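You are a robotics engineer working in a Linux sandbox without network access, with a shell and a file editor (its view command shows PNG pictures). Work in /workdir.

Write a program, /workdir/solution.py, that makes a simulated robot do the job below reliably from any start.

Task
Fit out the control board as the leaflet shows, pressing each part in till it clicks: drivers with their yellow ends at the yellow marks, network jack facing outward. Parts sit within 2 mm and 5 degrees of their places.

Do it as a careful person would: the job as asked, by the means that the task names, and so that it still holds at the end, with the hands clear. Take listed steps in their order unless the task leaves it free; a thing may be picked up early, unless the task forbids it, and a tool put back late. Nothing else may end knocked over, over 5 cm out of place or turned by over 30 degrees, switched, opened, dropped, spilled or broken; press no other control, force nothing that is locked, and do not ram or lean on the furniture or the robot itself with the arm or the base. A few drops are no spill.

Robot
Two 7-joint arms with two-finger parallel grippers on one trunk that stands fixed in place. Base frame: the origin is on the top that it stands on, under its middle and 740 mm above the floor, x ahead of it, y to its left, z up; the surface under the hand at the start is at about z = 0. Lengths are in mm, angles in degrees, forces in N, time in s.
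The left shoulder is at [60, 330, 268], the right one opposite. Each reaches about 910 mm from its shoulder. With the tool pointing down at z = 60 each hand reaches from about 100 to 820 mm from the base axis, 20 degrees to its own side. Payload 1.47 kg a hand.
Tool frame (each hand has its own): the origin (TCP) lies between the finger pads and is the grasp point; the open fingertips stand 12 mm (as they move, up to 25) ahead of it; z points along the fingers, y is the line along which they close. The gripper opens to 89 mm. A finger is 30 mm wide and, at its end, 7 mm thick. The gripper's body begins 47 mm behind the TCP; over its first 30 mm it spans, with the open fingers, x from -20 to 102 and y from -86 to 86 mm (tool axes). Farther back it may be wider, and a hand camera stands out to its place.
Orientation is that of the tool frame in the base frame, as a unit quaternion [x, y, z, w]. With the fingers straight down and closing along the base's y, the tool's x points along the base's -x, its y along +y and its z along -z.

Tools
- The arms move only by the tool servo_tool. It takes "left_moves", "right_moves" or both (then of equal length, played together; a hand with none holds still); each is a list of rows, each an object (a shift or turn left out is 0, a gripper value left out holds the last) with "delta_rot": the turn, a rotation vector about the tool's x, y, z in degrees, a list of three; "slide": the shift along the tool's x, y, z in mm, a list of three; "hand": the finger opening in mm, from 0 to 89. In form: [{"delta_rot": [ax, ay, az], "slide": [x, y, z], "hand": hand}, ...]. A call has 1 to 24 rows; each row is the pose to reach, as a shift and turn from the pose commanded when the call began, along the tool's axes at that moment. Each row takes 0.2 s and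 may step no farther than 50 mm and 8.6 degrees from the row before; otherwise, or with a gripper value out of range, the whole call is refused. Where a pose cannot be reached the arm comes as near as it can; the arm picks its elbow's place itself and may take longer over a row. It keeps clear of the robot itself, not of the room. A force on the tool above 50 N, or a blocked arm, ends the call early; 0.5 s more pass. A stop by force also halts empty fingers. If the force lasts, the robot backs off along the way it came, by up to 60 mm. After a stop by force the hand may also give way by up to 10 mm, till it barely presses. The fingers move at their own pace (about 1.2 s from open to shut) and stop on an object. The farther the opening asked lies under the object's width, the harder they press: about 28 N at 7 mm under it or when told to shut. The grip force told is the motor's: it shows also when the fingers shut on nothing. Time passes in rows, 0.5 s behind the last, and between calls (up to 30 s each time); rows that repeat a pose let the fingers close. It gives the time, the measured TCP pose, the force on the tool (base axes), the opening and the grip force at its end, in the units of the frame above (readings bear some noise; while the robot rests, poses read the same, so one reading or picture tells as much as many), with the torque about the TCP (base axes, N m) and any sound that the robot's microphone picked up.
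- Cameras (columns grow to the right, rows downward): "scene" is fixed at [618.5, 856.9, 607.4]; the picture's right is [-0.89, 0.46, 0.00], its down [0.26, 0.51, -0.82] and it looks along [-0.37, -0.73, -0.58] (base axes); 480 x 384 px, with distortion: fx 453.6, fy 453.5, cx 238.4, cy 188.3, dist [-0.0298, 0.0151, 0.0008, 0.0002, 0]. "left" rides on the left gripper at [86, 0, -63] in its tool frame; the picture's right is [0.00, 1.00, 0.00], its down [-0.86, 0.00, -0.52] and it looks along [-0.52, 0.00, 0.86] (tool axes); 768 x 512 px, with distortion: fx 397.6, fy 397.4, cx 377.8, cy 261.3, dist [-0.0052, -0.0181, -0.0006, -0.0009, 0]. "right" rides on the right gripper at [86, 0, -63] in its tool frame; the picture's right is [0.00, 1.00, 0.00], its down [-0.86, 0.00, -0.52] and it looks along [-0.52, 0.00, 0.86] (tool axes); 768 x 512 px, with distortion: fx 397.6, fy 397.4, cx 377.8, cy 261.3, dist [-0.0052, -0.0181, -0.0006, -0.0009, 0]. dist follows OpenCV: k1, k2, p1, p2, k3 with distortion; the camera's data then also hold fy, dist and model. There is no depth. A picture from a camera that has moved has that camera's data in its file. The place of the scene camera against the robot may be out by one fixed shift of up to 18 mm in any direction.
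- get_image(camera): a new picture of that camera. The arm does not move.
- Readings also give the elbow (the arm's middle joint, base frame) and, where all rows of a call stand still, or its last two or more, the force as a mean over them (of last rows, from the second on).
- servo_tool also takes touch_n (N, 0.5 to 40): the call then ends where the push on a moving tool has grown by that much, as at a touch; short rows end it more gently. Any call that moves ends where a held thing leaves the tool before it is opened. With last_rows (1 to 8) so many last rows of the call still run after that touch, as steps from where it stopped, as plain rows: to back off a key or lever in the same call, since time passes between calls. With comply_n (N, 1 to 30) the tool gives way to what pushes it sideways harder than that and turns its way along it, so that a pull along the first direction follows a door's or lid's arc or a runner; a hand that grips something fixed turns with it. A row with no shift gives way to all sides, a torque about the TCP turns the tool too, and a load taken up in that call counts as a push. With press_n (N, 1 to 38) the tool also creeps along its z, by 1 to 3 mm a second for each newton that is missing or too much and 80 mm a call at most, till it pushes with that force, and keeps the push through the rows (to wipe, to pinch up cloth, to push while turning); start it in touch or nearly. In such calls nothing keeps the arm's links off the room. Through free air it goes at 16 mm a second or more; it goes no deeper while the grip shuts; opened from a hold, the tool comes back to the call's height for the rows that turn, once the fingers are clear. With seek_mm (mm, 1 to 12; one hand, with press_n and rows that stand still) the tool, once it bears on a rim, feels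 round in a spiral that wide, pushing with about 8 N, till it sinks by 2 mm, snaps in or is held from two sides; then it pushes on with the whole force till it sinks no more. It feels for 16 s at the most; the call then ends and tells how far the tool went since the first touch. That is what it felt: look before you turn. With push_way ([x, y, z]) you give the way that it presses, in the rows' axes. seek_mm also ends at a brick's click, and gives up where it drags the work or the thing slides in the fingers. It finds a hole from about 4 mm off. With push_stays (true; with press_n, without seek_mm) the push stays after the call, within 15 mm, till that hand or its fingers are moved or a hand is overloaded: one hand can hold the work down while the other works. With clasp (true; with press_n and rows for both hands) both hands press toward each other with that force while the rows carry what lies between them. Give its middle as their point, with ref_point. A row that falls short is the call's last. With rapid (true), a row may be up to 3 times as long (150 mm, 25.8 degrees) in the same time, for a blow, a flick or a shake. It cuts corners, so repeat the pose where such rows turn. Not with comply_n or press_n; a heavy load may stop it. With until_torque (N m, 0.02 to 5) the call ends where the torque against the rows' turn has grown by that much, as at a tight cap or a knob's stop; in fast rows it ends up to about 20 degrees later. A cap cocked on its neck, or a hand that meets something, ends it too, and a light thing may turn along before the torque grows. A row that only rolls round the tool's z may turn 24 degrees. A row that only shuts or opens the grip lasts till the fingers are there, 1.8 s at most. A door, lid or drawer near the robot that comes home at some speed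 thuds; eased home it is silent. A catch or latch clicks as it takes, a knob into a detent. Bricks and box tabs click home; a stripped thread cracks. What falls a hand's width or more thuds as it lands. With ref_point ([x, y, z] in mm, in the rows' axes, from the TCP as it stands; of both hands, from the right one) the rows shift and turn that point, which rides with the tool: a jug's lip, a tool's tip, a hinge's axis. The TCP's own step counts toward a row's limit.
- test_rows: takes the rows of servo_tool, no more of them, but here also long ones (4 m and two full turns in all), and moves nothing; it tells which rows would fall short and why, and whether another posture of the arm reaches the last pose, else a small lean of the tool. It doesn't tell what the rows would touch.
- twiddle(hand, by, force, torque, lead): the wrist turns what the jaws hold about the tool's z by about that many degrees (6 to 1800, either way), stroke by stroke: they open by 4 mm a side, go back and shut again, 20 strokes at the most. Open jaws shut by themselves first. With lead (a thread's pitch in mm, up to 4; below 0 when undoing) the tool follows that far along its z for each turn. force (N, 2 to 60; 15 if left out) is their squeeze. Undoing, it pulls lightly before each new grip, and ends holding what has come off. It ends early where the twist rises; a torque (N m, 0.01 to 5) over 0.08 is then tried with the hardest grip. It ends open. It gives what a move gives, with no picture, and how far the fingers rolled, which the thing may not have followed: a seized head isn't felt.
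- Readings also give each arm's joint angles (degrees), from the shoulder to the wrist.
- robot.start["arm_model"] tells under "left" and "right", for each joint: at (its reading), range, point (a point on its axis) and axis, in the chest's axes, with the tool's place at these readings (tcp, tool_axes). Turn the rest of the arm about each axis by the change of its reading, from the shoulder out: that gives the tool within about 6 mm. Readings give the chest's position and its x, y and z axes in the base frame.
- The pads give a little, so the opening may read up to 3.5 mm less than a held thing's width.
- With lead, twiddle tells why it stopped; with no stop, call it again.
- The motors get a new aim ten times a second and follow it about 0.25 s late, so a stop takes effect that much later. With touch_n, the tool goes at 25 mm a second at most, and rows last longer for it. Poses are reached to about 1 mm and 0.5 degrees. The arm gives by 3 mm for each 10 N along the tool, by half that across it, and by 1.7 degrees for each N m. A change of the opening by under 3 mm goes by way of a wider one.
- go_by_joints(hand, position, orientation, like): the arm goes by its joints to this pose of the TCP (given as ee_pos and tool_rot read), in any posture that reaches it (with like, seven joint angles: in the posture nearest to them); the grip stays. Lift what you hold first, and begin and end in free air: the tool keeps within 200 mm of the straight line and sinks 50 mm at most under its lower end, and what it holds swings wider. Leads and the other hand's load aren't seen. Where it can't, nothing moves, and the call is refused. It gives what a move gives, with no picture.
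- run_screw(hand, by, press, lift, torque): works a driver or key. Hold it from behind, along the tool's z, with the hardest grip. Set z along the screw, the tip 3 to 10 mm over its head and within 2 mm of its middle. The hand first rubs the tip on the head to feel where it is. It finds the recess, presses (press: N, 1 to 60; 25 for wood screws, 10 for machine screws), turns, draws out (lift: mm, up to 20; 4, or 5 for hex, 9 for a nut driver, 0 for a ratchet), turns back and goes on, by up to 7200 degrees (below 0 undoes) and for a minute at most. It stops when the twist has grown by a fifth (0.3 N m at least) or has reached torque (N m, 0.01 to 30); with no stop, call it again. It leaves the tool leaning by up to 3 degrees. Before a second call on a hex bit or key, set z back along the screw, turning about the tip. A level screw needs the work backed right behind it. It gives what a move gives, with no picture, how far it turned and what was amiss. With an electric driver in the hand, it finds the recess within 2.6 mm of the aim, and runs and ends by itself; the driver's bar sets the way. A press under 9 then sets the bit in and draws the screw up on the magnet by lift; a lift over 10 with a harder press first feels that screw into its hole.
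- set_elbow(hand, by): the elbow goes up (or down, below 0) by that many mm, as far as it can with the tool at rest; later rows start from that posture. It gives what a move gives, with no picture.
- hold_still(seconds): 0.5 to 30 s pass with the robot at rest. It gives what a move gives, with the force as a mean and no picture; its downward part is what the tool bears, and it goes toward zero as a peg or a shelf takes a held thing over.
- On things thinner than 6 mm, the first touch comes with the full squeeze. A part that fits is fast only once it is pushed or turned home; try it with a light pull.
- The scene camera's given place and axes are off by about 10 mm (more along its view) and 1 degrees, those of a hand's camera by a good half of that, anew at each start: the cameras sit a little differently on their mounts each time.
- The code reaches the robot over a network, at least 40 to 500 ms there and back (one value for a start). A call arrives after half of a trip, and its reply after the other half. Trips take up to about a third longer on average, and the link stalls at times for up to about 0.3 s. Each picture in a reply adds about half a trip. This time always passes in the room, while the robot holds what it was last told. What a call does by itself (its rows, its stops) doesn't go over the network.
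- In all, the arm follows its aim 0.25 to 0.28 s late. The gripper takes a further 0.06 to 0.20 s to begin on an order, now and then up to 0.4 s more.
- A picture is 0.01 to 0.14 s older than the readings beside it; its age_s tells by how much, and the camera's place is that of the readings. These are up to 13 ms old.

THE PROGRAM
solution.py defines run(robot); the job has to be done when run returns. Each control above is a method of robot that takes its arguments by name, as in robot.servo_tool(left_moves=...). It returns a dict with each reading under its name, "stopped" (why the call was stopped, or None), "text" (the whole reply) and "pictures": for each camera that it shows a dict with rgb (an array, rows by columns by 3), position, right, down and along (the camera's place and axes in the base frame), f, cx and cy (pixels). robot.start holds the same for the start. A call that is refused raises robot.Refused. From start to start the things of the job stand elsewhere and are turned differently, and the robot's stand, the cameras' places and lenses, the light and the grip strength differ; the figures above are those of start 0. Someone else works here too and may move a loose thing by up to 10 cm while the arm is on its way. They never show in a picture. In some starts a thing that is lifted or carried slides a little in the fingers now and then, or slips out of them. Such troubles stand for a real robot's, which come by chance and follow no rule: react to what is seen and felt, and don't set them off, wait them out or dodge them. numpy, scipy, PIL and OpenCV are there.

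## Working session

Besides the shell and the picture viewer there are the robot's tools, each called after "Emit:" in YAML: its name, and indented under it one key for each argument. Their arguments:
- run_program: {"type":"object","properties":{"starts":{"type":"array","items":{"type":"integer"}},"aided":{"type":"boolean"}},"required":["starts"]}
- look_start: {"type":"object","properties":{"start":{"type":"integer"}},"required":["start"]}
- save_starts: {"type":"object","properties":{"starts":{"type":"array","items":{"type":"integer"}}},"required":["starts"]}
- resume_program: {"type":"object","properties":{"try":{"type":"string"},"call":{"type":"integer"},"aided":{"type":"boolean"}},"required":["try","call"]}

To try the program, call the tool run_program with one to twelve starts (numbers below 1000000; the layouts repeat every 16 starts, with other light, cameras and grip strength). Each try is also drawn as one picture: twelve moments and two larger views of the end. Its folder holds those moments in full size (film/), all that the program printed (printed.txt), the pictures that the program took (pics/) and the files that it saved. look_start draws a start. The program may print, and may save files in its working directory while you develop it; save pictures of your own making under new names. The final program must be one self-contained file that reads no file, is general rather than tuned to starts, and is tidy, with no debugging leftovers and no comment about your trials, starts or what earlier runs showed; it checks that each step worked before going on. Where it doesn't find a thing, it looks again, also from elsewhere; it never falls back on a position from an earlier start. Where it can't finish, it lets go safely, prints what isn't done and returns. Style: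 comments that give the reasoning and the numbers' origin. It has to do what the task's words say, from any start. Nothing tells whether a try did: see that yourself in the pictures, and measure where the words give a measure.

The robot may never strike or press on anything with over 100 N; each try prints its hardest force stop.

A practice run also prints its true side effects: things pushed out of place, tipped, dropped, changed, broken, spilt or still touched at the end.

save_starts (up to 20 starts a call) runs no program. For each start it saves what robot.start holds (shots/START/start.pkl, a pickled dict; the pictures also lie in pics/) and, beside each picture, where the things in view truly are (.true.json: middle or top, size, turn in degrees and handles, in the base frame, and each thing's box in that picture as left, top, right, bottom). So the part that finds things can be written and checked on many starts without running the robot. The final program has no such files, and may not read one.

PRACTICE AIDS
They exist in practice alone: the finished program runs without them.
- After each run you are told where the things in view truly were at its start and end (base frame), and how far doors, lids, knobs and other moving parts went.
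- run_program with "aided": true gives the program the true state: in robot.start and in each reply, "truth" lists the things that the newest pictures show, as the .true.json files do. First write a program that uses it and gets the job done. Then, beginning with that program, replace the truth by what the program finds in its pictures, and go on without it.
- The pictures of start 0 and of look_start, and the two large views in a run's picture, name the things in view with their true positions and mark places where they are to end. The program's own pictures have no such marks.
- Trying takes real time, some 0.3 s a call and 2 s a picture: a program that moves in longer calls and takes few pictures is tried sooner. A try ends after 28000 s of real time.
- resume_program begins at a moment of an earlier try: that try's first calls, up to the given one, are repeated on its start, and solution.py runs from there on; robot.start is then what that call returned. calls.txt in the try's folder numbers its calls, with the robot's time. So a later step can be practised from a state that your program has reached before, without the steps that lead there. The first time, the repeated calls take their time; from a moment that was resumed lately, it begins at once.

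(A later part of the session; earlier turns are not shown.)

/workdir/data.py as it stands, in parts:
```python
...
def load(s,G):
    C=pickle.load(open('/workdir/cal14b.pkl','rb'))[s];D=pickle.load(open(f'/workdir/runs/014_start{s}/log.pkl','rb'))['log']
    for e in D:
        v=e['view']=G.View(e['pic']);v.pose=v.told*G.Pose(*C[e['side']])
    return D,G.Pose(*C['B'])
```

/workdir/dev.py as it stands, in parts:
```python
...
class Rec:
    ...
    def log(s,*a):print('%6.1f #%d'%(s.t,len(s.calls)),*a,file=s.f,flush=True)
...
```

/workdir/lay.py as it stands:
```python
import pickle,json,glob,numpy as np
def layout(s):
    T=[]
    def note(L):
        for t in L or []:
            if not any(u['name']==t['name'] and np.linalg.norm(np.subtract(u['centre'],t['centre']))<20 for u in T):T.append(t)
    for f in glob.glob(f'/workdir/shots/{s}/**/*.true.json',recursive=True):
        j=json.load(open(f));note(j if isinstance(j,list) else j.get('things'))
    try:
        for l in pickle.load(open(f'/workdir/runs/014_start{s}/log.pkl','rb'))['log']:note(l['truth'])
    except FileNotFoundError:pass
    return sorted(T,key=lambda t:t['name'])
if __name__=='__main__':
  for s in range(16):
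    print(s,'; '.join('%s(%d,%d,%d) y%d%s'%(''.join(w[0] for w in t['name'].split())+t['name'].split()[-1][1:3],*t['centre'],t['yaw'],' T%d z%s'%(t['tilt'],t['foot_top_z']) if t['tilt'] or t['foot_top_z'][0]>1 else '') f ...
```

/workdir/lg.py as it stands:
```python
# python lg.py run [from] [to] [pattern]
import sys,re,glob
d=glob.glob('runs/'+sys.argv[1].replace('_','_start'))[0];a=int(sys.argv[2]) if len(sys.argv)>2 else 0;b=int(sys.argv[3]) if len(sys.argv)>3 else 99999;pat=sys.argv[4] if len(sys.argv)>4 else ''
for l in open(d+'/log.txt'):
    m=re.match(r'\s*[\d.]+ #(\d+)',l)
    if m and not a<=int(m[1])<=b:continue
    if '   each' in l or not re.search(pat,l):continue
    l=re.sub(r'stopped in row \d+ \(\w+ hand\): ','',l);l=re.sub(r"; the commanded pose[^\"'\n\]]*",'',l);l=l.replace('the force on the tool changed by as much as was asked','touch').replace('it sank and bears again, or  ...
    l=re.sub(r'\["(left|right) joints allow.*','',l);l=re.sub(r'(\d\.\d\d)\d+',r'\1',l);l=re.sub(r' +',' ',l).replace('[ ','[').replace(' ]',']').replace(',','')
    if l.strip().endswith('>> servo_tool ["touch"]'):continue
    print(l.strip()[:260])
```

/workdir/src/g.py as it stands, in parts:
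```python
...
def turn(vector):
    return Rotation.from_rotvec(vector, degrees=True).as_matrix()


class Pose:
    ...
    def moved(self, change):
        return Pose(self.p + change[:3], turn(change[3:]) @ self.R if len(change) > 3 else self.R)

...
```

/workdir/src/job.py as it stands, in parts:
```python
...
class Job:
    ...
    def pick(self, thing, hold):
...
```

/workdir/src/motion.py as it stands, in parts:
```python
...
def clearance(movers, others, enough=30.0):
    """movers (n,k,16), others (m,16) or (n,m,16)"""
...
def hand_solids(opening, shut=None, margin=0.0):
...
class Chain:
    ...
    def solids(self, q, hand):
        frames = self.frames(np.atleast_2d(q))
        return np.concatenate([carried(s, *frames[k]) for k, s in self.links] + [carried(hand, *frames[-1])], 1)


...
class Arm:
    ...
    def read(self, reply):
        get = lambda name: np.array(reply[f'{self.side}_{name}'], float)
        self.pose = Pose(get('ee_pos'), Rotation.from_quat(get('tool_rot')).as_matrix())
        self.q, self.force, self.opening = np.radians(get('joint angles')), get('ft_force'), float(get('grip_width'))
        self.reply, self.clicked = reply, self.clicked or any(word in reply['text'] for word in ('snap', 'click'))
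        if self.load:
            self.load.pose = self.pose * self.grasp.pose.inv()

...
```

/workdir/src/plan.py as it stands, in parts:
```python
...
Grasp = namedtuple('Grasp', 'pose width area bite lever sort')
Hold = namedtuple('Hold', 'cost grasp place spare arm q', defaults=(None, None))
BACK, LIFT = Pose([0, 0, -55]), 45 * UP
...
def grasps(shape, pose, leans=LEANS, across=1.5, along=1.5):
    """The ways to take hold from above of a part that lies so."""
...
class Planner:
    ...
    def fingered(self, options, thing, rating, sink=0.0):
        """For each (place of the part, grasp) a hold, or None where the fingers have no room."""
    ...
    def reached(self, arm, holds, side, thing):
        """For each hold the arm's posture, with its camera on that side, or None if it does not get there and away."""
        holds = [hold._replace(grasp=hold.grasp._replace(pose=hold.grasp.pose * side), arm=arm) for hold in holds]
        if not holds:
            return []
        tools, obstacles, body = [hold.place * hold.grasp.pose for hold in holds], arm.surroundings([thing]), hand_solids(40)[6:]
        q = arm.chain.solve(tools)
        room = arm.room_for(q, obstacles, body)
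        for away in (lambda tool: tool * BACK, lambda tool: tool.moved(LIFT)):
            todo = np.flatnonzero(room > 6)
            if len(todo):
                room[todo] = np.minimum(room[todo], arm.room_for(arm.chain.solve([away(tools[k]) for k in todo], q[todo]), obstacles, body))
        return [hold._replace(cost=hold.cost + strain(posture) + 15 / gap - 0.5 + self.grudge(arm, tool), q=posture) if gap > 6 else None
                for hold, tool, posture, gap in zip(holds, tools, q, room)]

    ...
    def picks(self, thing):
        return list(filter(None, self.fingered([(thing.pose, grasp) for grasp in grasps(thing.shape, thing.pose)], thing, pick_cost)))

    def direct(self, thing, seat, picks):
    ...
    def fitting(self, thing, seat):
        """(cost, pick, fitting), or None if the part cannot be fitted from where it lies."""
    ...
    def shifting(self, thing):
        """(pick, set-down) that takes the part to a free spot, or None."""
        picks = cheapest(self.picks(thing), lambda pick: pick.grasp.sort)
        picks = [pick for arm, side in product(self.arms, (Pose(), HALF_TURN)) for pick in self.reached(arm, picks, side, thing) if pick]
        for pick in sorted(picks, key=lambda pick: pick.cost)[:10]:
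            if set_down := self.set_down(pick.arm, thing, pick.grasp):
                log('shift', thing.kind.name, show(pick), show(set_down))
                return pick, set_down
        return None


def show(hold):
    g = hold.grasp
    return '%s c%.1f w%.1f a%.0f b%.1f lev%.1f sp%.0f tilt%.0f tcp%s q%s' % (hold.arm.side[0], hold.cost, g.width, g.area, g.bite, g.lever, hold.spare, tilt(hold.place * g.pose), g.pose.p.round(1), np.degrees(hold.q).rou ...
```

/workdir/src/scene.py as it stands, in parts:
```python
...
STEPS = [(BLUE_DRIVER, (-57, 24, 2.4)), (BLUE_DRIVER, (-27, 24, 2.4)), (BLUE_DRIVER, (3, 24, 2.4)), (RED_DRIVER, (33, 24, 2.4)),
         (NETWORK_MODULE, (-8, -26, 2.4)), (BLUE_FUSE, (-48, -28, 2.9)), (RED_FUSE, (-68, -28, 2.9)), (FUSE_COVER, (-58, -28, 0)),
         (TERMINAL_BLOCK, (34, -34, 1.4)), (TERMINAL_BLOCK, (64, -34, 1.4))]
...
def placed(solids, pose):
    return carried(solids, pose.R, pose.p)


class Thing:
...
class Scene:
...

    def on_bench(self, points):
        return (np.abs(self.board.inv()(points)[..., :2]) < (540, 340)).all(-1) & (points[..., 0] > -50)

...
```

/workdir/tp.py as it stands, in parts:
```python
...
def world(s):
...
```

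```bash
cd /workdir && python lg.py 020_3 55 120 | cut -c1-220; python lg.py 020_11 95 125 | cut -c1-220; python - <<'E'
import pickle,numpy as np
R=pickle.load(open('/workdir/runs/020_start10/rec.pkl','rb'))['calls']
for i in range(254,260):
    n,k,r=R[i];print(i+1,n,{a:(b if 'moves' not in a else (len(b),np.round(b[-1]['slide'],1),b[-1].get('hand'))) for a,b in k.items() if a not in('like','orientation')},r.get('left_ee_pos'),r.get('left_ft_force'),r.get('left_grip_width'),r.get('left_joint angles'),r['stopped'])
E
```

```text
90.0 #55 identify [484.16 288.66 8.85] blue driver [485.4 291. -0.1] [-161.8 -0. -0.] score 797 area 549 support 0.87
90.0 #55 plan blue driver (3.4 'l c1.0 w14.0 a131 b10.3 lev0.0 sp5 tilt0 tcp[0. -8.7 35.9] q[-1. 16. 0. 133. -0. 31. -13.]' 'l c2.4 w14.0 a131 b10.3 lev0.0 sp3 tilt0 tcp[0. -8.7 35.9] q[18. -4. 0. 156. 0. 29. 152.]')
94.9 #57 confirm blue driver [-0.15 0.16 0.11 0.27 0.57 -0.28] off 0.15 score 378 area 234 support 0.88
99.4 #60 closed left 14.3 14.0 [-0.39 0. 0.14] [-0.4 0.1 -0.1]
100.5 #61 lifted [-0.3 -0.1 0.1] 14.3
105.5 #64 TRUE in hand [2.83 10.62 45.19] tilt 37/0 yaw -135/-135
105.5 #64 TROUBLE the blue driver slipped out
106.6 #65 >> go_by_joints ['stopped (left hand): the held thing left the tool']
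106.6 #65 TROUBLE the left hand did not arrive: stopped (left hand): the held thing left the tool
112.0 #69 identify [398.34 229.95 26.16] blue driver [390.1 224.7 22.5] [-141.3 -46.2 7.3] score 772 area 778 support 0.54
112.0 #69 shift blue driver r c1.2 w20.4 a42 b8.2 lev3.1 sp5 tilt5 tcp[22.7 0. 21.3] q[61. 47. 0. 77. -6. 57. 20.] r c2.1 w20.4 a42 b8.2 lev3.1 sp5 tilt46 tcp[22.7 0. 21.3] q[75. 38. 0. 105. -32. 76. 154.]
119.5 #72 confirm blue driver [0.62 1.02 0. 5. 1.19 0.73] off 0.83 score 325 area 306 support 0.70
125.5 #76 closed right 20.9 20.4 [-0.06 -0. 0.03] [0.6 0.2 0.5]
126.6 #77 lifted [0.3 0.2 -1.2] 20.9
132.0 #81 TRUE in hand [-0.03 0.39 1.06] tilt 10/0 yaw 124/120
132.0 #81 refit [0.23 0.26 0.16 0.1 0.02 -0.1] 365 259 0.39
134.8 #82 >> servo_tool ["touch's line as far along as the tool got"]
137.0 #84 plan blue driver (3.8 'l c1.3 w14.0 a131 b10.2 lev0.0 sp5 tilt0 tcp[0. -8.7 35.9] q[4. 12. 0. 139. 0. 29. 112.]' 'l c2.4 w14.0 a131 b10.2 lev0.0 sp3 tilt0 tcp[0. -8.7 35.9] q[18. -4. 0. 156. 0. 29. 152.]')
145.0 #87 confirm blue driver [-0.08 -0.57 -0.31 -0.49 0.16 0.08] off 0.30 score 386 area 232 support 0.91
150.3 #91 closed left 6.0 14.0 [0.4 0. -0.48] [-0.4 0.2 0.7]
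152.8 #93 TROUBLE the fingers missed the blue driver
159.3 #97 identify [284.21 29.13 9.1] blue driver [289.7 30.1 0.1] [119.1 -0. 0.] score 850 area 618 support 0.86
159.3 #97 plan blue driver (3.1 'l c0.8 w14.0 a131 b10.3 lev0.0 sp5 tilt0 tcp[0. -8.7 35.9] q[51. 6. 0. 148. 0. 27. 80.]' 'l c2.4 w14.0 a131 b10.3 lev0.0 sp3 tilt0 tcp[0. -8.7 35.9] q[18. -4. 0. 156. 0. 29. 152.]')
165.1 #99 confirm blue driver [0.29 -0.19 0.04 0.06 -0.71 0.09] off 0.26 score 397 area 230 support 0.80
170.6 #103 closed left 14.1 14.0 [0.18 0. -0.54] [-0.4 0.1 0.3]
171.7 #104 lifted [0.1 0. -0.9] 14.1
175.0 #107 TRUE in hand [0.19 0.32 -0.11] tilt 1/0 yaw -136/-135
175.0 #107 refit [-0.02 -0.1 0.15 -0.07 0.01 0.12] 220 226 0.74
177.3 #108 entry 6.0 [-0.24 -0.33 7.91 -0.08 -0.21 0.17] [0. -0.6 -0.9]
179.3 #109 >> servo_tool ['the left tool went since the first touch: [0.3 0.1 -0.8]' 'heard: snap' 'sank']
179.3 #109 pressed [-0.34 -0.13 0.11 -0.23 -0.27 0.06] [0.3 0.3 0.2] True
181.6 #112 confirm blue driver [0.38 -0.12 0.56 -0.07 -0.08 -0.14] off 0.62 score 363 area 234 support 0.83
181.6 #112 ===== blue driver (3 24 2.4)
186.5 #116 identify [467.38 348.89 8.89] blue driver [465.1 354.5 0.1] [-161.5 -0. -0.] score 1008 area 734 support 0.86
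186.5 #116 plan blue driver (3.1 'l c0.8 w14.0 a131 b10.2 lev0.0 sp5 tilt0 tcp[0. -8.7 35.9] q[-5. 9. 0. 143. 0. 28. 104.]' 'l c2.4 w14.0 a131 b10.2 lev0.0 sp3 tilt0 tcp[0. -8.7 35.9] q[22. -6. 0. 158. 0. 28. 157.]')
191.4 #118 confirm blue driver [0.07 0.17 -0.37 0.46 0.14 -0.22] off 0.28 score 411 area 233 support 0.89
149.8 #96 confirm blue driver [-0.08 -0.03 0.47 0.61 0.33 0.17] off 0.18 score 335 area 221 support 0.93
149.8 #96 ===== red driver (33 24 2.4)
149.8 #96 plan red driver (4.1 'l c1.4 w14.0 a170 b10.5 lev1.8 sp5 tilt0 tcp[0. -0. 35.9] q[42. 4. 0. 150. 0. 26. 43.]' 'l c2.7 w14.0 a170 b10.5 lev1.8 sp3 tilt0 tcp[0. -0. 35.9] q[46. -10. 0. 161. 0. 28. 1.]')
153.1 #98 confirm red driver [-0.71 0.59 0.11 0.63 0.4 -0.09] off 0.75 score 326 area 221 support 0.93
158.4 #102 closed left 6.7 14.0 [-0.03 0. -0.22] [0.5 0.1 -0.1]
160.8 #104 TROUBLE the fingers missed the red driver
161.8 #106 nothing at [334.72 84.8 9.]
167.9 #111 identify [11.58 156.65 8.8] red fuse [24.8 160. 1.9] [1.5 -88. 0.] score 624 area 547 support 0.88
178.5 #118 identify [314.13 3.64 8.93] red driver [312.3 2.7 0.] [-106.4 -0. -0.] score 824 area 608 support 0.87
178.5 #118 plan red driver (3.4 'r c0.8 w14.0 a131 b10.2 lev0.0 sp5 tilt0 tcp[0. -8.7 35.9] q[54. 11. 0. 141. 0. 29. -110.]' 'r c2.4 w14.0 a131 b10.2 lev0.0 sp3 tilt0 tcp[0. -8.7 35.9] q[65. 19. 0. 123. 0. 37. -70.]')
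188.5 #122 confirm red driver [0.24 0.14 0.2 0.03 0.26 -0.24] off 0.37 score 342 area 223 support 0.74
192.7 #125 closed right 13.7 14.0 [-0.03 -0. -0.26] [0.9 0.2 -0.3]
255 get_image {'camera': 'left'} None None None None None
256 servo_tool {'left_moves': (2, array([ 0.,  0., 31.]), 10.8)} [251.4, 155.8, 58.8] [-0.2, -0.6, -0.2] 10.5 [43.5, -21.7, -1.5, 170.8, -0.9, 31.0, -152.5] None
257 servo_tool {'left_moves': (2, array([-0.6, -0.1,  1. ]), 10.8)} [252.7, 155.6, 57.6] [-0.1, -0.3, -0.5] 10.5 [43.4, -21.1, -1.6, 170.6, -1.0, 30.5, -152.6] None
258 servo_tool {'left_moves': (1, array([-0.,  0., 24.]), None), 'touch_n': 8} [252.6, 156.3, 33.2] [0.6, 0.0, 0.6] 10.5 [43.5, -14.4, -1.8, 171.3, -1.0, 23.1, -152.7] stopped in row 1 (left hand): the force on the tool passed its limit at 50 N (the readings are from after the stop); the commanded pose is now the measured one
259 servo_tool {'left_moves': (2, array([0., 0., 0.]), 0.0)} [252.6, 156.3, 33.1] [0.4, 1.0, -0.2] 1.1 [43.5, -14.4, -1.8, 171.3, -1.0, 23.1, -152.7] None
260 servo_tool {'left_moves': (2, array([0., 0., 0.]), 10.8)} [252.6, 156.2, 33.2] [1.1, 1.0, 0.8] 10.8 [43.5, -14.4, -1.8, 171.3, -1.0, 23.1, -152.7] None
```

```bash
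cd /workdir && ls runs/020_start10/pics | grep -E '^25[0-9].*png'; cat runs/020_start10/printed.txt | tail -3; sed -n 255,260p runs/020_start10/calls.txt | cut -c1-300; cat replay.py
```

```text
251_left.png
255_right.png
255 409.4 s get_image
256 411.2 s servo_tool
257 412.2 s servo_tool
258 414.1 s servo_tool
259 415.5 s servo_tool
260 416.7 s servo_tool
# python replay.py runs/018_start0 : feeds the recorded replies to the present code in src
import sys;sys.path[:0]=['/workdir/src','/workdir']
from dev import *
class End(BaseException):pass
class Replay:
    class Refused(Exception):pass
    def __init__(s,d,stop=None):
        s.d=d;import glob;s.files=sorted(glob.glob(d+'/pics/*.png'),key=lambda f:int(f.split('/')[-1].split('_')[0]))[3:];s.k=0;s.truth=None;R=pickle.load(open(d+'/rec.pkl','rb'));s.calls=R['calls'];s.n=0;s.t=0;s.start=s.fill(R['start'],0);s.stop=stop or len(s.calls)
    def fill(s,r,n):
        r=dict(r);P={}
        for k,v in r['pictures'].items():
            if n:f=s.files[s.k];s.k+=1;assert k in f
            else:f=f'{s.d}/pics/000_{k}.png'
            P[k]=dict(v,rgb=cv2.imread(f)[...,::-1].copy());s.file=f
        r['pictures']=P;return r
    def __getattr__(s,name):
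        def call(**k):
            if s.n>=s.stop:raise End('end')
            m,kk,r=s.calls[s.n]
            if m!=name or set(k)!=set(kk):raise End(f'diverged at {s.n}: {name} {list(k)} for {m} {list(kk)}')
            s.n+=1
            if isinstance(r,str):raise s.Refused(r)
            s.t=r.get('time',s.t);s.truth=r.get('truth') if name=='get_image' else s.truth;return s.fill(r,s.n)
        return call
def replay(d,stop=None,quiet=0):
    import job;R=Replay(d,stop);job.log.sink=lambda *a:R.n>=quiet and print('%6.1f #%d'%(R.t,R.n),*a);J=job.Job(R)
    try:J.work()
    except End as e:print(e)
    return J
if __name__=='__main__':replay(sys.argv[1],quiet=int(sys.argv[2]) if len(sys.argv)>2 else 0)
```

```bash
cd /workdir && ls runs/020_start10/pics | grep png | tail -32 | tr '\n' ' '; python - <<'E'
import sys;sys.path[:0]=['/workdir/src','/workdir']
import pickle,glob,cv2,numpy as np
d='runs/020_start10'
R=pickle.load(open(d+'/rec.pkl','rb'))['calls']
files=sorted(glob.glob(d+'/pics/*.png'),key=lambda f:int(f.split('/')[-1].split('_')[0]))[3:]
k=0;M={}
for i,(n,kw,r) in enumerate(R):
    if isinstance(r,dict):
        for c in r['pictures']:M[i+1]=files[k];k+=1
print([(i,M[i]) for i in M if 245<i<280])
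ims=[cv2.imread(M[i]) for i in M if i in(255,267)]
cv2.imwrite('v/a.png',np.hstack(ims))
E
```

```text
288_right.png 293_left.png 301_left.png 303_left.png 306_left.png 315_left.png 317_left.png 322_right.png 334_right.png 336_right.png 339_right.png 350_right.png 355_left.png 356_right.png 372_left.png 380_left.png 382_left.png 384_left.png 386_left.png 395_left.png 401_left.png 403_left.png 407_right.png 409_right.png 411_right.png 422_right.png 431_right.png 433_right.png 435_right.png 438_right.png 447_right.png 456_right.png [(249, 'runs/020_start10/pics/286_right.png'), (251, 'runs/020_start10/pics/288_right.png'), (255, 'runs/020_start10/pics/293_left.png'), (263, 'runs/020_start10/pics/301_left.png'), (265, 'runs/020_start10/pics/303_left.png'), (267, 'runs/020_start10/pics/306_left.png'), (276, 'runs/020_start10/pics/315_left.png'), (278, 'runs/020_start10/pics/317_left.png')]
```

View /workdir/v/a.png

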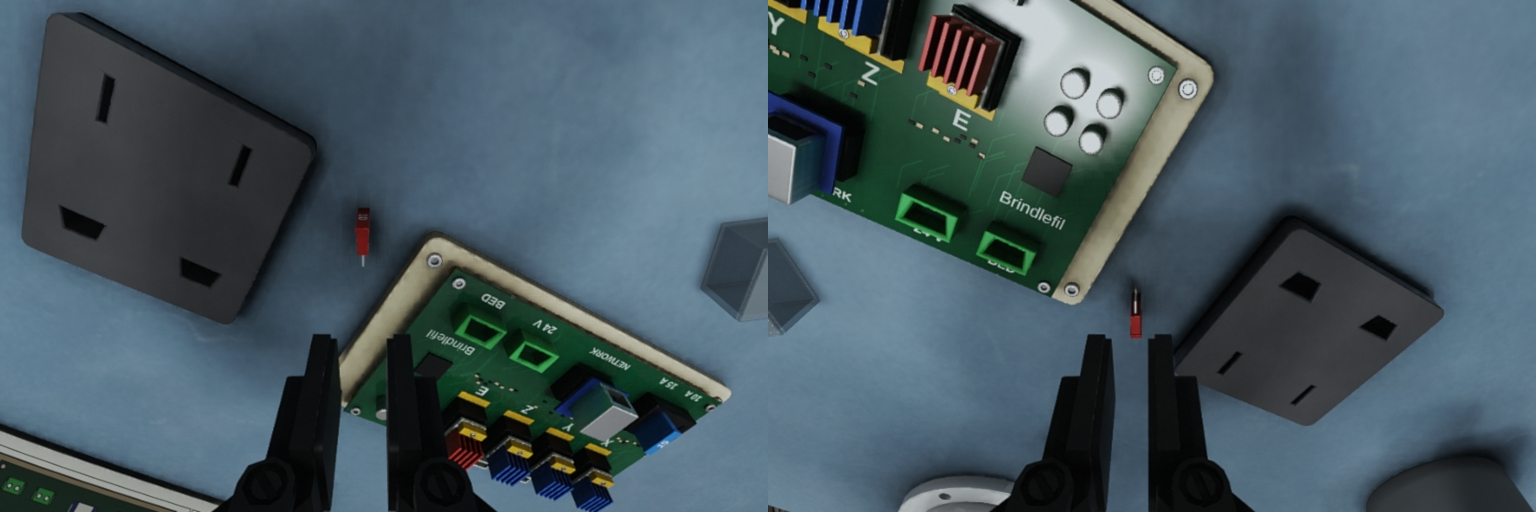

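```bash
cd /workdir && for s in 1 2 3 5 7 9 10 11; do python lg.py 020_$s 0 9999 'pressed|confirm' | awk -v s=$s '/pressed/{p=1;last=$0;next} /confirm/{if(p){print s, $0};p=0}' | sed -E 's/ [0-9.]+ #[0-9]+ confirm//' ; done | sort -k2,3 | awk '{k=$2 $3; n[k]++; if (k !~ /driver/ || $(NF-6)>0.7 || $NF<0.7) print}' | cut -c1-120; for s in 1 2 3 5 7 9 10 11; do python lg.py 020_$s 0 9999 'pressed' | grep -c False; done
```

```text
10 blue driver [-0.68 0.36 0.25 -0.78 -0.46 -0.27] off 0.63 score 192 area 230 support 0.68
10 blue driver [0.31 -0.61 0.6 0.58 0.54 -0.08] off 1.03 score 320 area 259 support 0.74
2 blue driver [-0.03 -0.37 1. -0.68 -0.39 -0.06] off 0.72 score 291 area 218 support 0.85
5 blue driver [-0.45 0.05 0.21 -0.27 -0.12 -0.07] off 0.54 score 291 area 196 support 0.69
5 blue driver [0.38 -0.22 0.54 -0.12 0.66 -1.05] off 0.75 score 341 area 235 support 0.56
1 blue fuse [0.44 -0.51 -0.19 -0.25 1.1 -0.07] off 0.78 score 66 area 100 support 0.64
10 blue fuse [-0.54 -0.38 0.22 1.44 -0.37 0.14] off 0.86 score 51 area 100 support 0.61
11 blue fuse [-0. 0.24 0.01 0.36 0.36 0.06] off 0.19 score 82 area 100 support 0.64
2 blue fuse [0.11 -0.03 -0.05 0.94 -0.45 0.32] off 0.22 score 68 area 99 support 0.71
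3 blue fuse [0. -0.05 0.07 -0.61 1.32 0.29] off 0.23 score 65 area 99 support 0.61
1 fuse cover [0.05 -0.47 -0.38 0.02 -0.43 -0.08] off 0.36 score 60 area 1115 support 0.95
10 fuse cover [-0.41 -1.84 -0.13 -1.67 2.02 -0.33] off 1.46 score -104 area 1128 support 0.85
11 fuse cover [1.11 -0.5 0.07 -2.33 -2.06 0.08] off 0.90 score -99 area 1208 support 0.93
2 fuse cover [0.33 0.1 -0.42 0.65 -0.86 0.06] off 0.31 score -58 area 1114 support 0.93
3 fuse cover [-0.23 -0.15 -0.97 -0.91 1.07 -0.07] off 0.52 score -152 area 1118 support 0.97
1 network module [0.05 -0.43 0.37 -0.87 -1.21 0.46] off 0.44 score 344 area 563 support 0.62
10 network module [-0.76 -0.88 -0.26 0.06 -0.59 0.2] off 1.26 score 422 area 618 support 0.79
11 network module [0.32 -0.27 0.05 0.13 0.55 -0.49] off 0.50 score 418 area 616 support 0.72
2 network module [-0.23 -0.39 -0.35 -0.73 -0.69 0.27] off 0.48 score 418 area 619 support 0.91
3 network module [-0.12 0.08 0.45 -0.15 -0.16 -0.13] off 0.07 score 330 area 563 support 0.76
5 network module [0.45 0.09 -0.67 0.15 0.64 0.06] off 0.46 score 251 area 562 support 0.82
7 network module [-0.04 -0.59 -0.11 -0.21 0.01 0.48] off 0.54 score 354 area 627 support 0.69
9 network module [-0.07 0.42 -0.63 -0.08 -0.26 0.31] off 0.23 score 394 area 622 support 0.76
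1 red driver [0.03 -0. 0.45 0.46 -0.64 -0.2] off 0.29 score 336 area 271 support 0.62
10 red driver [0.25 -0.51 0.66 0.11 0.36 0.63] off 0.89 score 286 area 229 support 0.77
11 red driver [0.42 -0.23 0.72 -0.1 0.35 -0.19] off 0.83 score 277 area 226 support 0.79
9 red driver [0.48 -0.1 0.76 0.21 0.08 0.32] off 0.84 score 297 area 219 support 0.91
1 red fuse [0.22 -0.68 0.31 -0.38 -0.08 0.14] off 0.73 score 117 area 99 support 0.68
10 red fuse [-0.58 -0.62 0.1 0.45 0.73 -0.55] off 0.82 score 130 area 104 support 0.50
11 red fuse [-0.18 0.11 -0.02 -0.3 -0.35 -0.45] off 0.27 score 121 area 99 support 0.57
2 red fuse [0.43 -0.7 0.37 -0.18 0.12 1.24] off 0.90 score 123 area 100 support 0.75
3 red fuse [0.19 -0.52 0.57 -1.12 0.42 0.01] off 0.66 score 126 area 100 support 0.69
1 terminal block [0.41 -0.64 0.09 0.14 -0.4 0.32] off 0.72 score 96 area 274 support 0.95
1 terminal block [0.51 -0.37 -0.36 0.33 -0.65 1.38] off 0.66 score 122 area 263 support 0.93
10 terminal block [-0.26 -0.26 0.21 -0.15 -0.29 -0.55] off 0.39 score 154 area 283 support 0.91
10 terminal block [0.02 -0.45 0.19 0.49 -0.68 -0.01] off 0.45 score 94 area 263 support 0.90
11 terminal block [0.16 -0.33 0.34 -0.11 -0.08 0.58] off 0.34 score 144 area 264 support 0.85
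11 terminal block [0.39 -0.22 0.62 -1.05 0.53 -0.17] off 0.35 score 122 area 262 support 0.88
2 terminal block [0.28 0.21 0.46 -0.54 0.47 0.15] off 0.22 score 137 area 263 support 0.95
2 terminal block [0.3 0.25 0.98 -1.6 0.51 0.25] off 0.29 score 139 area 267 support 0.93
3 terminal block [-0.55 -0.41 -0.11 -0.82 1.21 0.57] off 0.35 score 142 area 264 support 0.93
3 terminal block [0.53 -0.45 -0.16 -0.15 0.03 -0.73] off 0.72 score 139 area 263 support 0.88
0
0
0
0
0
0
0
0
```

```bash
cd /workdir && python - <<'E'
import re
def sub(f,a,b,n=1):
    s=open('src/'+f).read();assert s.count(a)>=1,(f,a);open('src/'+f,'w').write(s.replace(a,b) if n==0 else s.replace(a,b,n))
sub('plan.py',"'cost grasp place spare arm q', defaults=(None, None))","'cost grasp place spare arm q way', defaults=(None, None, np.zeros(3)))")
sub('plan.py',"lambda tool: tool * BACK, lambda tool: tool.moved(LIFT)):","lambda k: tools[k] * BACK, lambda k: tools[k].moved(holds[k].way + LIFT), lambda k: tools[k].moved(holds[k].way)):")
sub('plan.py',"[away(tools[k]) for k in todo]","[away(k) for k in todo]")
sub('plan.py',"""        return list(filter(None, self.fingered([(thing.pose, grasp) for grasp in grasps(thing.shape, thing.pose)], thing, pick_cost)))
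""","""        holds = list(filter(None, self.fingered([(thing.pose, grasp) for grasp in grasps(thing.shape, thing.pose)], thing, pick_cost)))
        if not holds or not self.scene.pinned(thing):
            return holds
        fingers = np.array([placed(hand_solids(hold.grasp.width)[:6], hold.place * hold.grasp.pose) for hold in holds])
        obstacles, todo, found = self.scene.obstacles([thing], fine=True)[1:], np.arange(len(holds)), []
        for cost, way in self.exits(thing)[:8]:
            free = todo
            for shift in np.linspace(0, way, int(np.linalg.norm(way) / 4) + 2):
                free = free[clearance(fingers[free] + np.r_[shift, np.zeros(13)], obstacles, 1.0) > 0.7]
            found += [holds[k]._replace(cost=holds[k].cost + cost, way=way) for k in free]
            todo = np.setdiff1d(todo, free)
        return found

    def exits(self, thing):
        \"\"\"(cost, shift) of the straight and level ways that take a pinned part clear of the PCB, best first.\"\"\"
        board, steps, ways = placed(BOARD.solids, self.scene.board), np.arange(0, 200, 2.0), []
        others, bulk = np.vstack([self.scene.obstacles([thing, BOARD], fine=True)[1:], board[2:]]), placed(thing.shape.bulk, thing.pose)
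        for direction in turn(np.arange(0, 360, 5)[:, None] * UP)[:, 0]:
            bulks = bulk + np.outer(steps, np.r_[direction, np.zeros(13)])[:, None]
            end = np.argmax(clearance(bulks, board[:1], 5.0) > 4)
            room = clearance(bulks[:end + 1], others, 4.0)
            if room.min() > min(room[0] - 0.3, 0.7):
                ways.append((steps[end] / 100 + 1 - room.mean() / 4, direction * steps[end]))
        return sorted(ways, key=lambda way: way[0])
""")
sub('plan.py',"""        for pick in sorted(picks, key=lambda pick: pick.cost)[:10]:
""","""        for pick in sorted(picks, key=lambda pick: pick.cost)[:10]:
            if way := [shift for shift in np.linspace(0, pick.way, 50) if np.linalg.norm(shift) > 8 and self.scene.over_pcb(thing.pose(thing.shape.corners) + shift)]:
                log('drag', thing.kind.name, show(pick), way[-1])
                return pick._replace(way=way[-1]), None
""")
sub('plan.py',"tcp%s q%s' %","tcp%s q%s %s' %")
sub('plan.py',"np.degrees(hold.q).round())","np.degrees(hold.q).round(), hold.way.round() if hold.way.any() else '')")
sub('scene.py',"""    def on_bench(self, points):""","""    def over_pcb(self, points):
        return (np.abs(self.board.inv()(points)[:, :2]) < BOARD.hi[0, :2] - 1).all()

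    def pinned(self, thing):
        \"\"\"Whether some of the part is under the PCB, so that it cannot be lifted where it is.\"\"\"
        return clearance(placed(thing.shape.solids, thing.pose.moved(3 * UP))[None], placed(BOARD.solids[0], self.board))[0] < 0

    def on_bench(self, points):""")
E
cat > /tmp/t5.py <<'E'
import sys;sys.path[:0]=['/workdir/src','/workdir']
from tp import *
for s in (5,6,7,9,12,15):
    J=world(s);sc=J.scene;print('== start',s)
    for t in sc.things:
        if sc.pinned(t):
            t0=time.time();print(t.kind.name,sc.board.inv()*t.pose,[(round(c,2),(w@sc.board.R).round().tolist()[:2]) for c,w in J.planner.exits(t)[:4]],'%.1fs'%(time.time()-t0))
            k=[i for i,st in enumerate(STEPS) if st[0] is t.kind][0]
            before=[Thing(kind,sc.board*Pose(place)) for kind,place in STEPS[:k]];sc.things+=before
            t0=time.time();p=J.planner.fitting(t,sc.board*Pose(STEPS[k][1]));print('%.1fs'%(time.time()-t0))
            sc.things=[o for o in sc.things if o not in before]
            if not p or p[0]>7:J.planner.shifting(t)
E
python /tmp/t5.py
```

```text
== start 5
blue fuse [ 51.2 -40.3  -7.6] [18.  0.  0.] [(0.5, [-0.0, -26.0]), (0.52, [2.0, -26.0]), (0.53, [-2.0, -26.0]), (0.57, [-5.0, -26.0])] 0.1s
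plan blue fuse (10.4, 'r c4.4 w4.7 a27 b4.2 lev7.1 sp2 tilt0 tcp[  0.  -20.   37.7] q[ 74.  22.   0. 122.  -0.  37. -79.] [-18.  18.   0.]', 'r c5.9 w4.7 a27 b4.2 lev7.1 sp5 tilt0 tcp[  0.  -20.   37.7] q[ 68.  35.   0.  98.  -0.  47. -67.] ')
1.1s
shift blue fuse r c3.5 w4.7 a17 b2.8 lev7.8 sp4 tilt0 tcp[  0.  -21.5  37.7] q[ 74.  22.   0. 122.  -0.  37. 101.] [-18.  18.   0.] r c0.0 w4.7 a17 b2.8 lev7.8 sp5 tilt0 tcp[  0.  -21.5  37.7] q[  59.    0.    0.  154.    0.   26. -151.] 
red fuse [-38.6 -46.7  -7.6] [67.  0.  0.] [(0.24, [-0.0, -16.0]), (0.24, [1.0, -16.0]), (0.24, [-1.0, -16.0]), (0.24, [3.0, -16.0])] 0.1s
plan red fuse (11.7, 'l c5.5 w4.7 a62 b5.4 lev3.2 sp2 tilt25 tcp[ 0.  -3.3 40.6] q[  18.   -6.    0.  157.   21.   50. -156.] [-11.  11.   0.]', 'l c6.0 w4.7 a62 b5.4 lev3.2 sp3 tilt25 tcp[ 0.  -3.3 40.6] q[ 29.   0.   0. 147.  -8.  57. 170.] ')
1.0s
shift red fuse r c1.3 w4.7 a86 b6.2 lev2.6 sp5 tilt0 tcp[  0.  -11.   37.7] q[ 69.  33.   0. 103.  -0.  44.  47.] [-11.  11.   0.] r c0.0 w4.7 a86 b6.2 lev2.6 sp5 tilt0 tcp[  0.  -11.   37.7] q[ 62.  -1.   0. 156.   0.  25. 152.] 
== start 6
blue fuse [-62.2 -48.8  -7.6] [88.  0.  0.] [(0.1, [2.0, -10.0]), (0.1, [1.0, -10.0]), (0.1, [-0.0, -10.0]), (0.1, [-1.0, -10.0])] 0.1s
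plan blue fuse (5.1, 'l c1.7 w19.0 a33 b7.8 lev0.1 sp5 tilt0 tcp[-8.4  0.  36.2] q[  5.  -9.   0. 164.  -0.  26. -42.] [-8.  6.  0.]', 'l c3.2 w19.0 a33 b7.8 lev0.1 sp5 tilt0 tcp[-8.4  0.  36.2] q[ 12. -10.   0. 162.  -0.  28.  57.] ')
1.2s
== start 7
blue fuse [-84.6  38.9  -7.6] [21.  0.  0.] [(0.54, [-14.0, -29.0]), (0.55, [-13.0, -23.0]), (0.57, [-14.0, -20.0]), (0.58, [-13.0, -36.0])] 0.0s
plan blue fuse (5.5, 'r c3.1 w4.7 a129 b7.8 lev1.1 sp5 tilt0 tcp[ 0.   8.  36.2] q[58. 37.  0. 96.  0. 47. 82.] [-11.  30.   0.]', 'r c2.2 w4.7 a129 b7.8 lev1.1 sp5 tilt0 tcp[ 0.   8.  36.2] q[ 67.  34.   0.  99.   0.  46. -68.] ')
2.4s
red fuse [-1.8  4.2 -7.6] [118.   0.   0.] [(1.36, [-100.0, -18.0]), (1.55, [104.0, -28.0]), (1.63, [-100.0, -9.0]), (1.68, [-100.0, -27.0])] 0.1s
plan red fuse None
1.0s
drag red fuse r c4.5 w4.7 a38 b1.8 lev0.0 sp5 tilt0 tcp[ 0.  -5.  42.2] q[ 64.  25.   0. 116.   0.  39.  -9.] [64. 77.  0.] [48.54 57.84  0.  ]
== start 9
blue fuse [-36.8  50.2  -7.6] [-37.   0.   0.] [(0.25, [-5.0, 15.0]), (0.26, [-4.0, 15.0]), (0.26, [-3.0, 16.0]), (0.26, [-1.0, 16.0])] 0.1s
plan blue fuse (7.9, 'l c3.4 w4.7 a52 b3.2 lev1.9 sp3 tilt0 tcp[ 0.   9.5 40.7] q[ 20.   3.   0. 148.  -0.  29. 118.] [15. -7.  0.]', 'l c4.3 w4.7 a52 b3.2 lev1.9 sp5 tilt0 tcp[ 0.   9.5 40.7] q[  9. -12.   0. 162.  -0.  30. -36.] ')
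1.1s
shift blue fuse r c2.1 w4.7 a44 b3.2 lev1.5 sp5 tilt7 tcp[ 0.   3.9 41.5] q[ 55.  42.   0.  89.   7.  45. 133.] [15. -7.  0.] r c0.2 w4.7 a44 b3.2 lev1.5 sp5 tilt7 tcp[ 0.   3.9 41.5] q[ 57.  20.   0. 124.  -1.  43.  -3.] 
== start 12
red fuse [-54.4 -50.9  -7.6] [-8.  0.  0.] [(0.22, [-0.0, -16.0]), (0.22, [1.0, -16.0]), (0.22, [-1.0, -16.0]), (0.22, [3.0, -16.0])] 0.0s
plan red fuse (4.3, 'l c1.4 w4.7 a139 b9.2 lev1.8 sp5 tilt0 tcp[ 0.  -9.5 34.7] q[  6. -10.   0. 165.  -0.  25. -47.] [-11.  11.   0.]', 'l c2.7 w4.7 a139 b9.2 lev1.8 sp3 tilt0 tcp[ 0.  -9.5 34.7] q[  7.  -8.   0. 160.  -0.  28. -38.] ')
1.8s
== start 15
red fuse [82.  -0.7 -7.6] [107.   0.   0.] [(0.33, [20.0, 0.0]), (0.33, [20.0, 2.0]), (0.33, [20.0, -2.0]), (0.33, [20.0, 3.0])] 0.0s
plan red fuse (4.5, 'l c2.0 w4.7 a173 b9.2 lev0.0 sp3 tilt0 tcp[ 0.   0.  34.7] q[ 36. -11.   0. 166.   0.  25.  98.] [-14. -14.   0.]', 'l c2.3 w4.7 a173 b9.2 lev0.0 sp3 tilt0 tcp[ 0.   0.  34.7] q[  8.  -7.   0. 158.   0.  28. 143.] ')
3.4s
```

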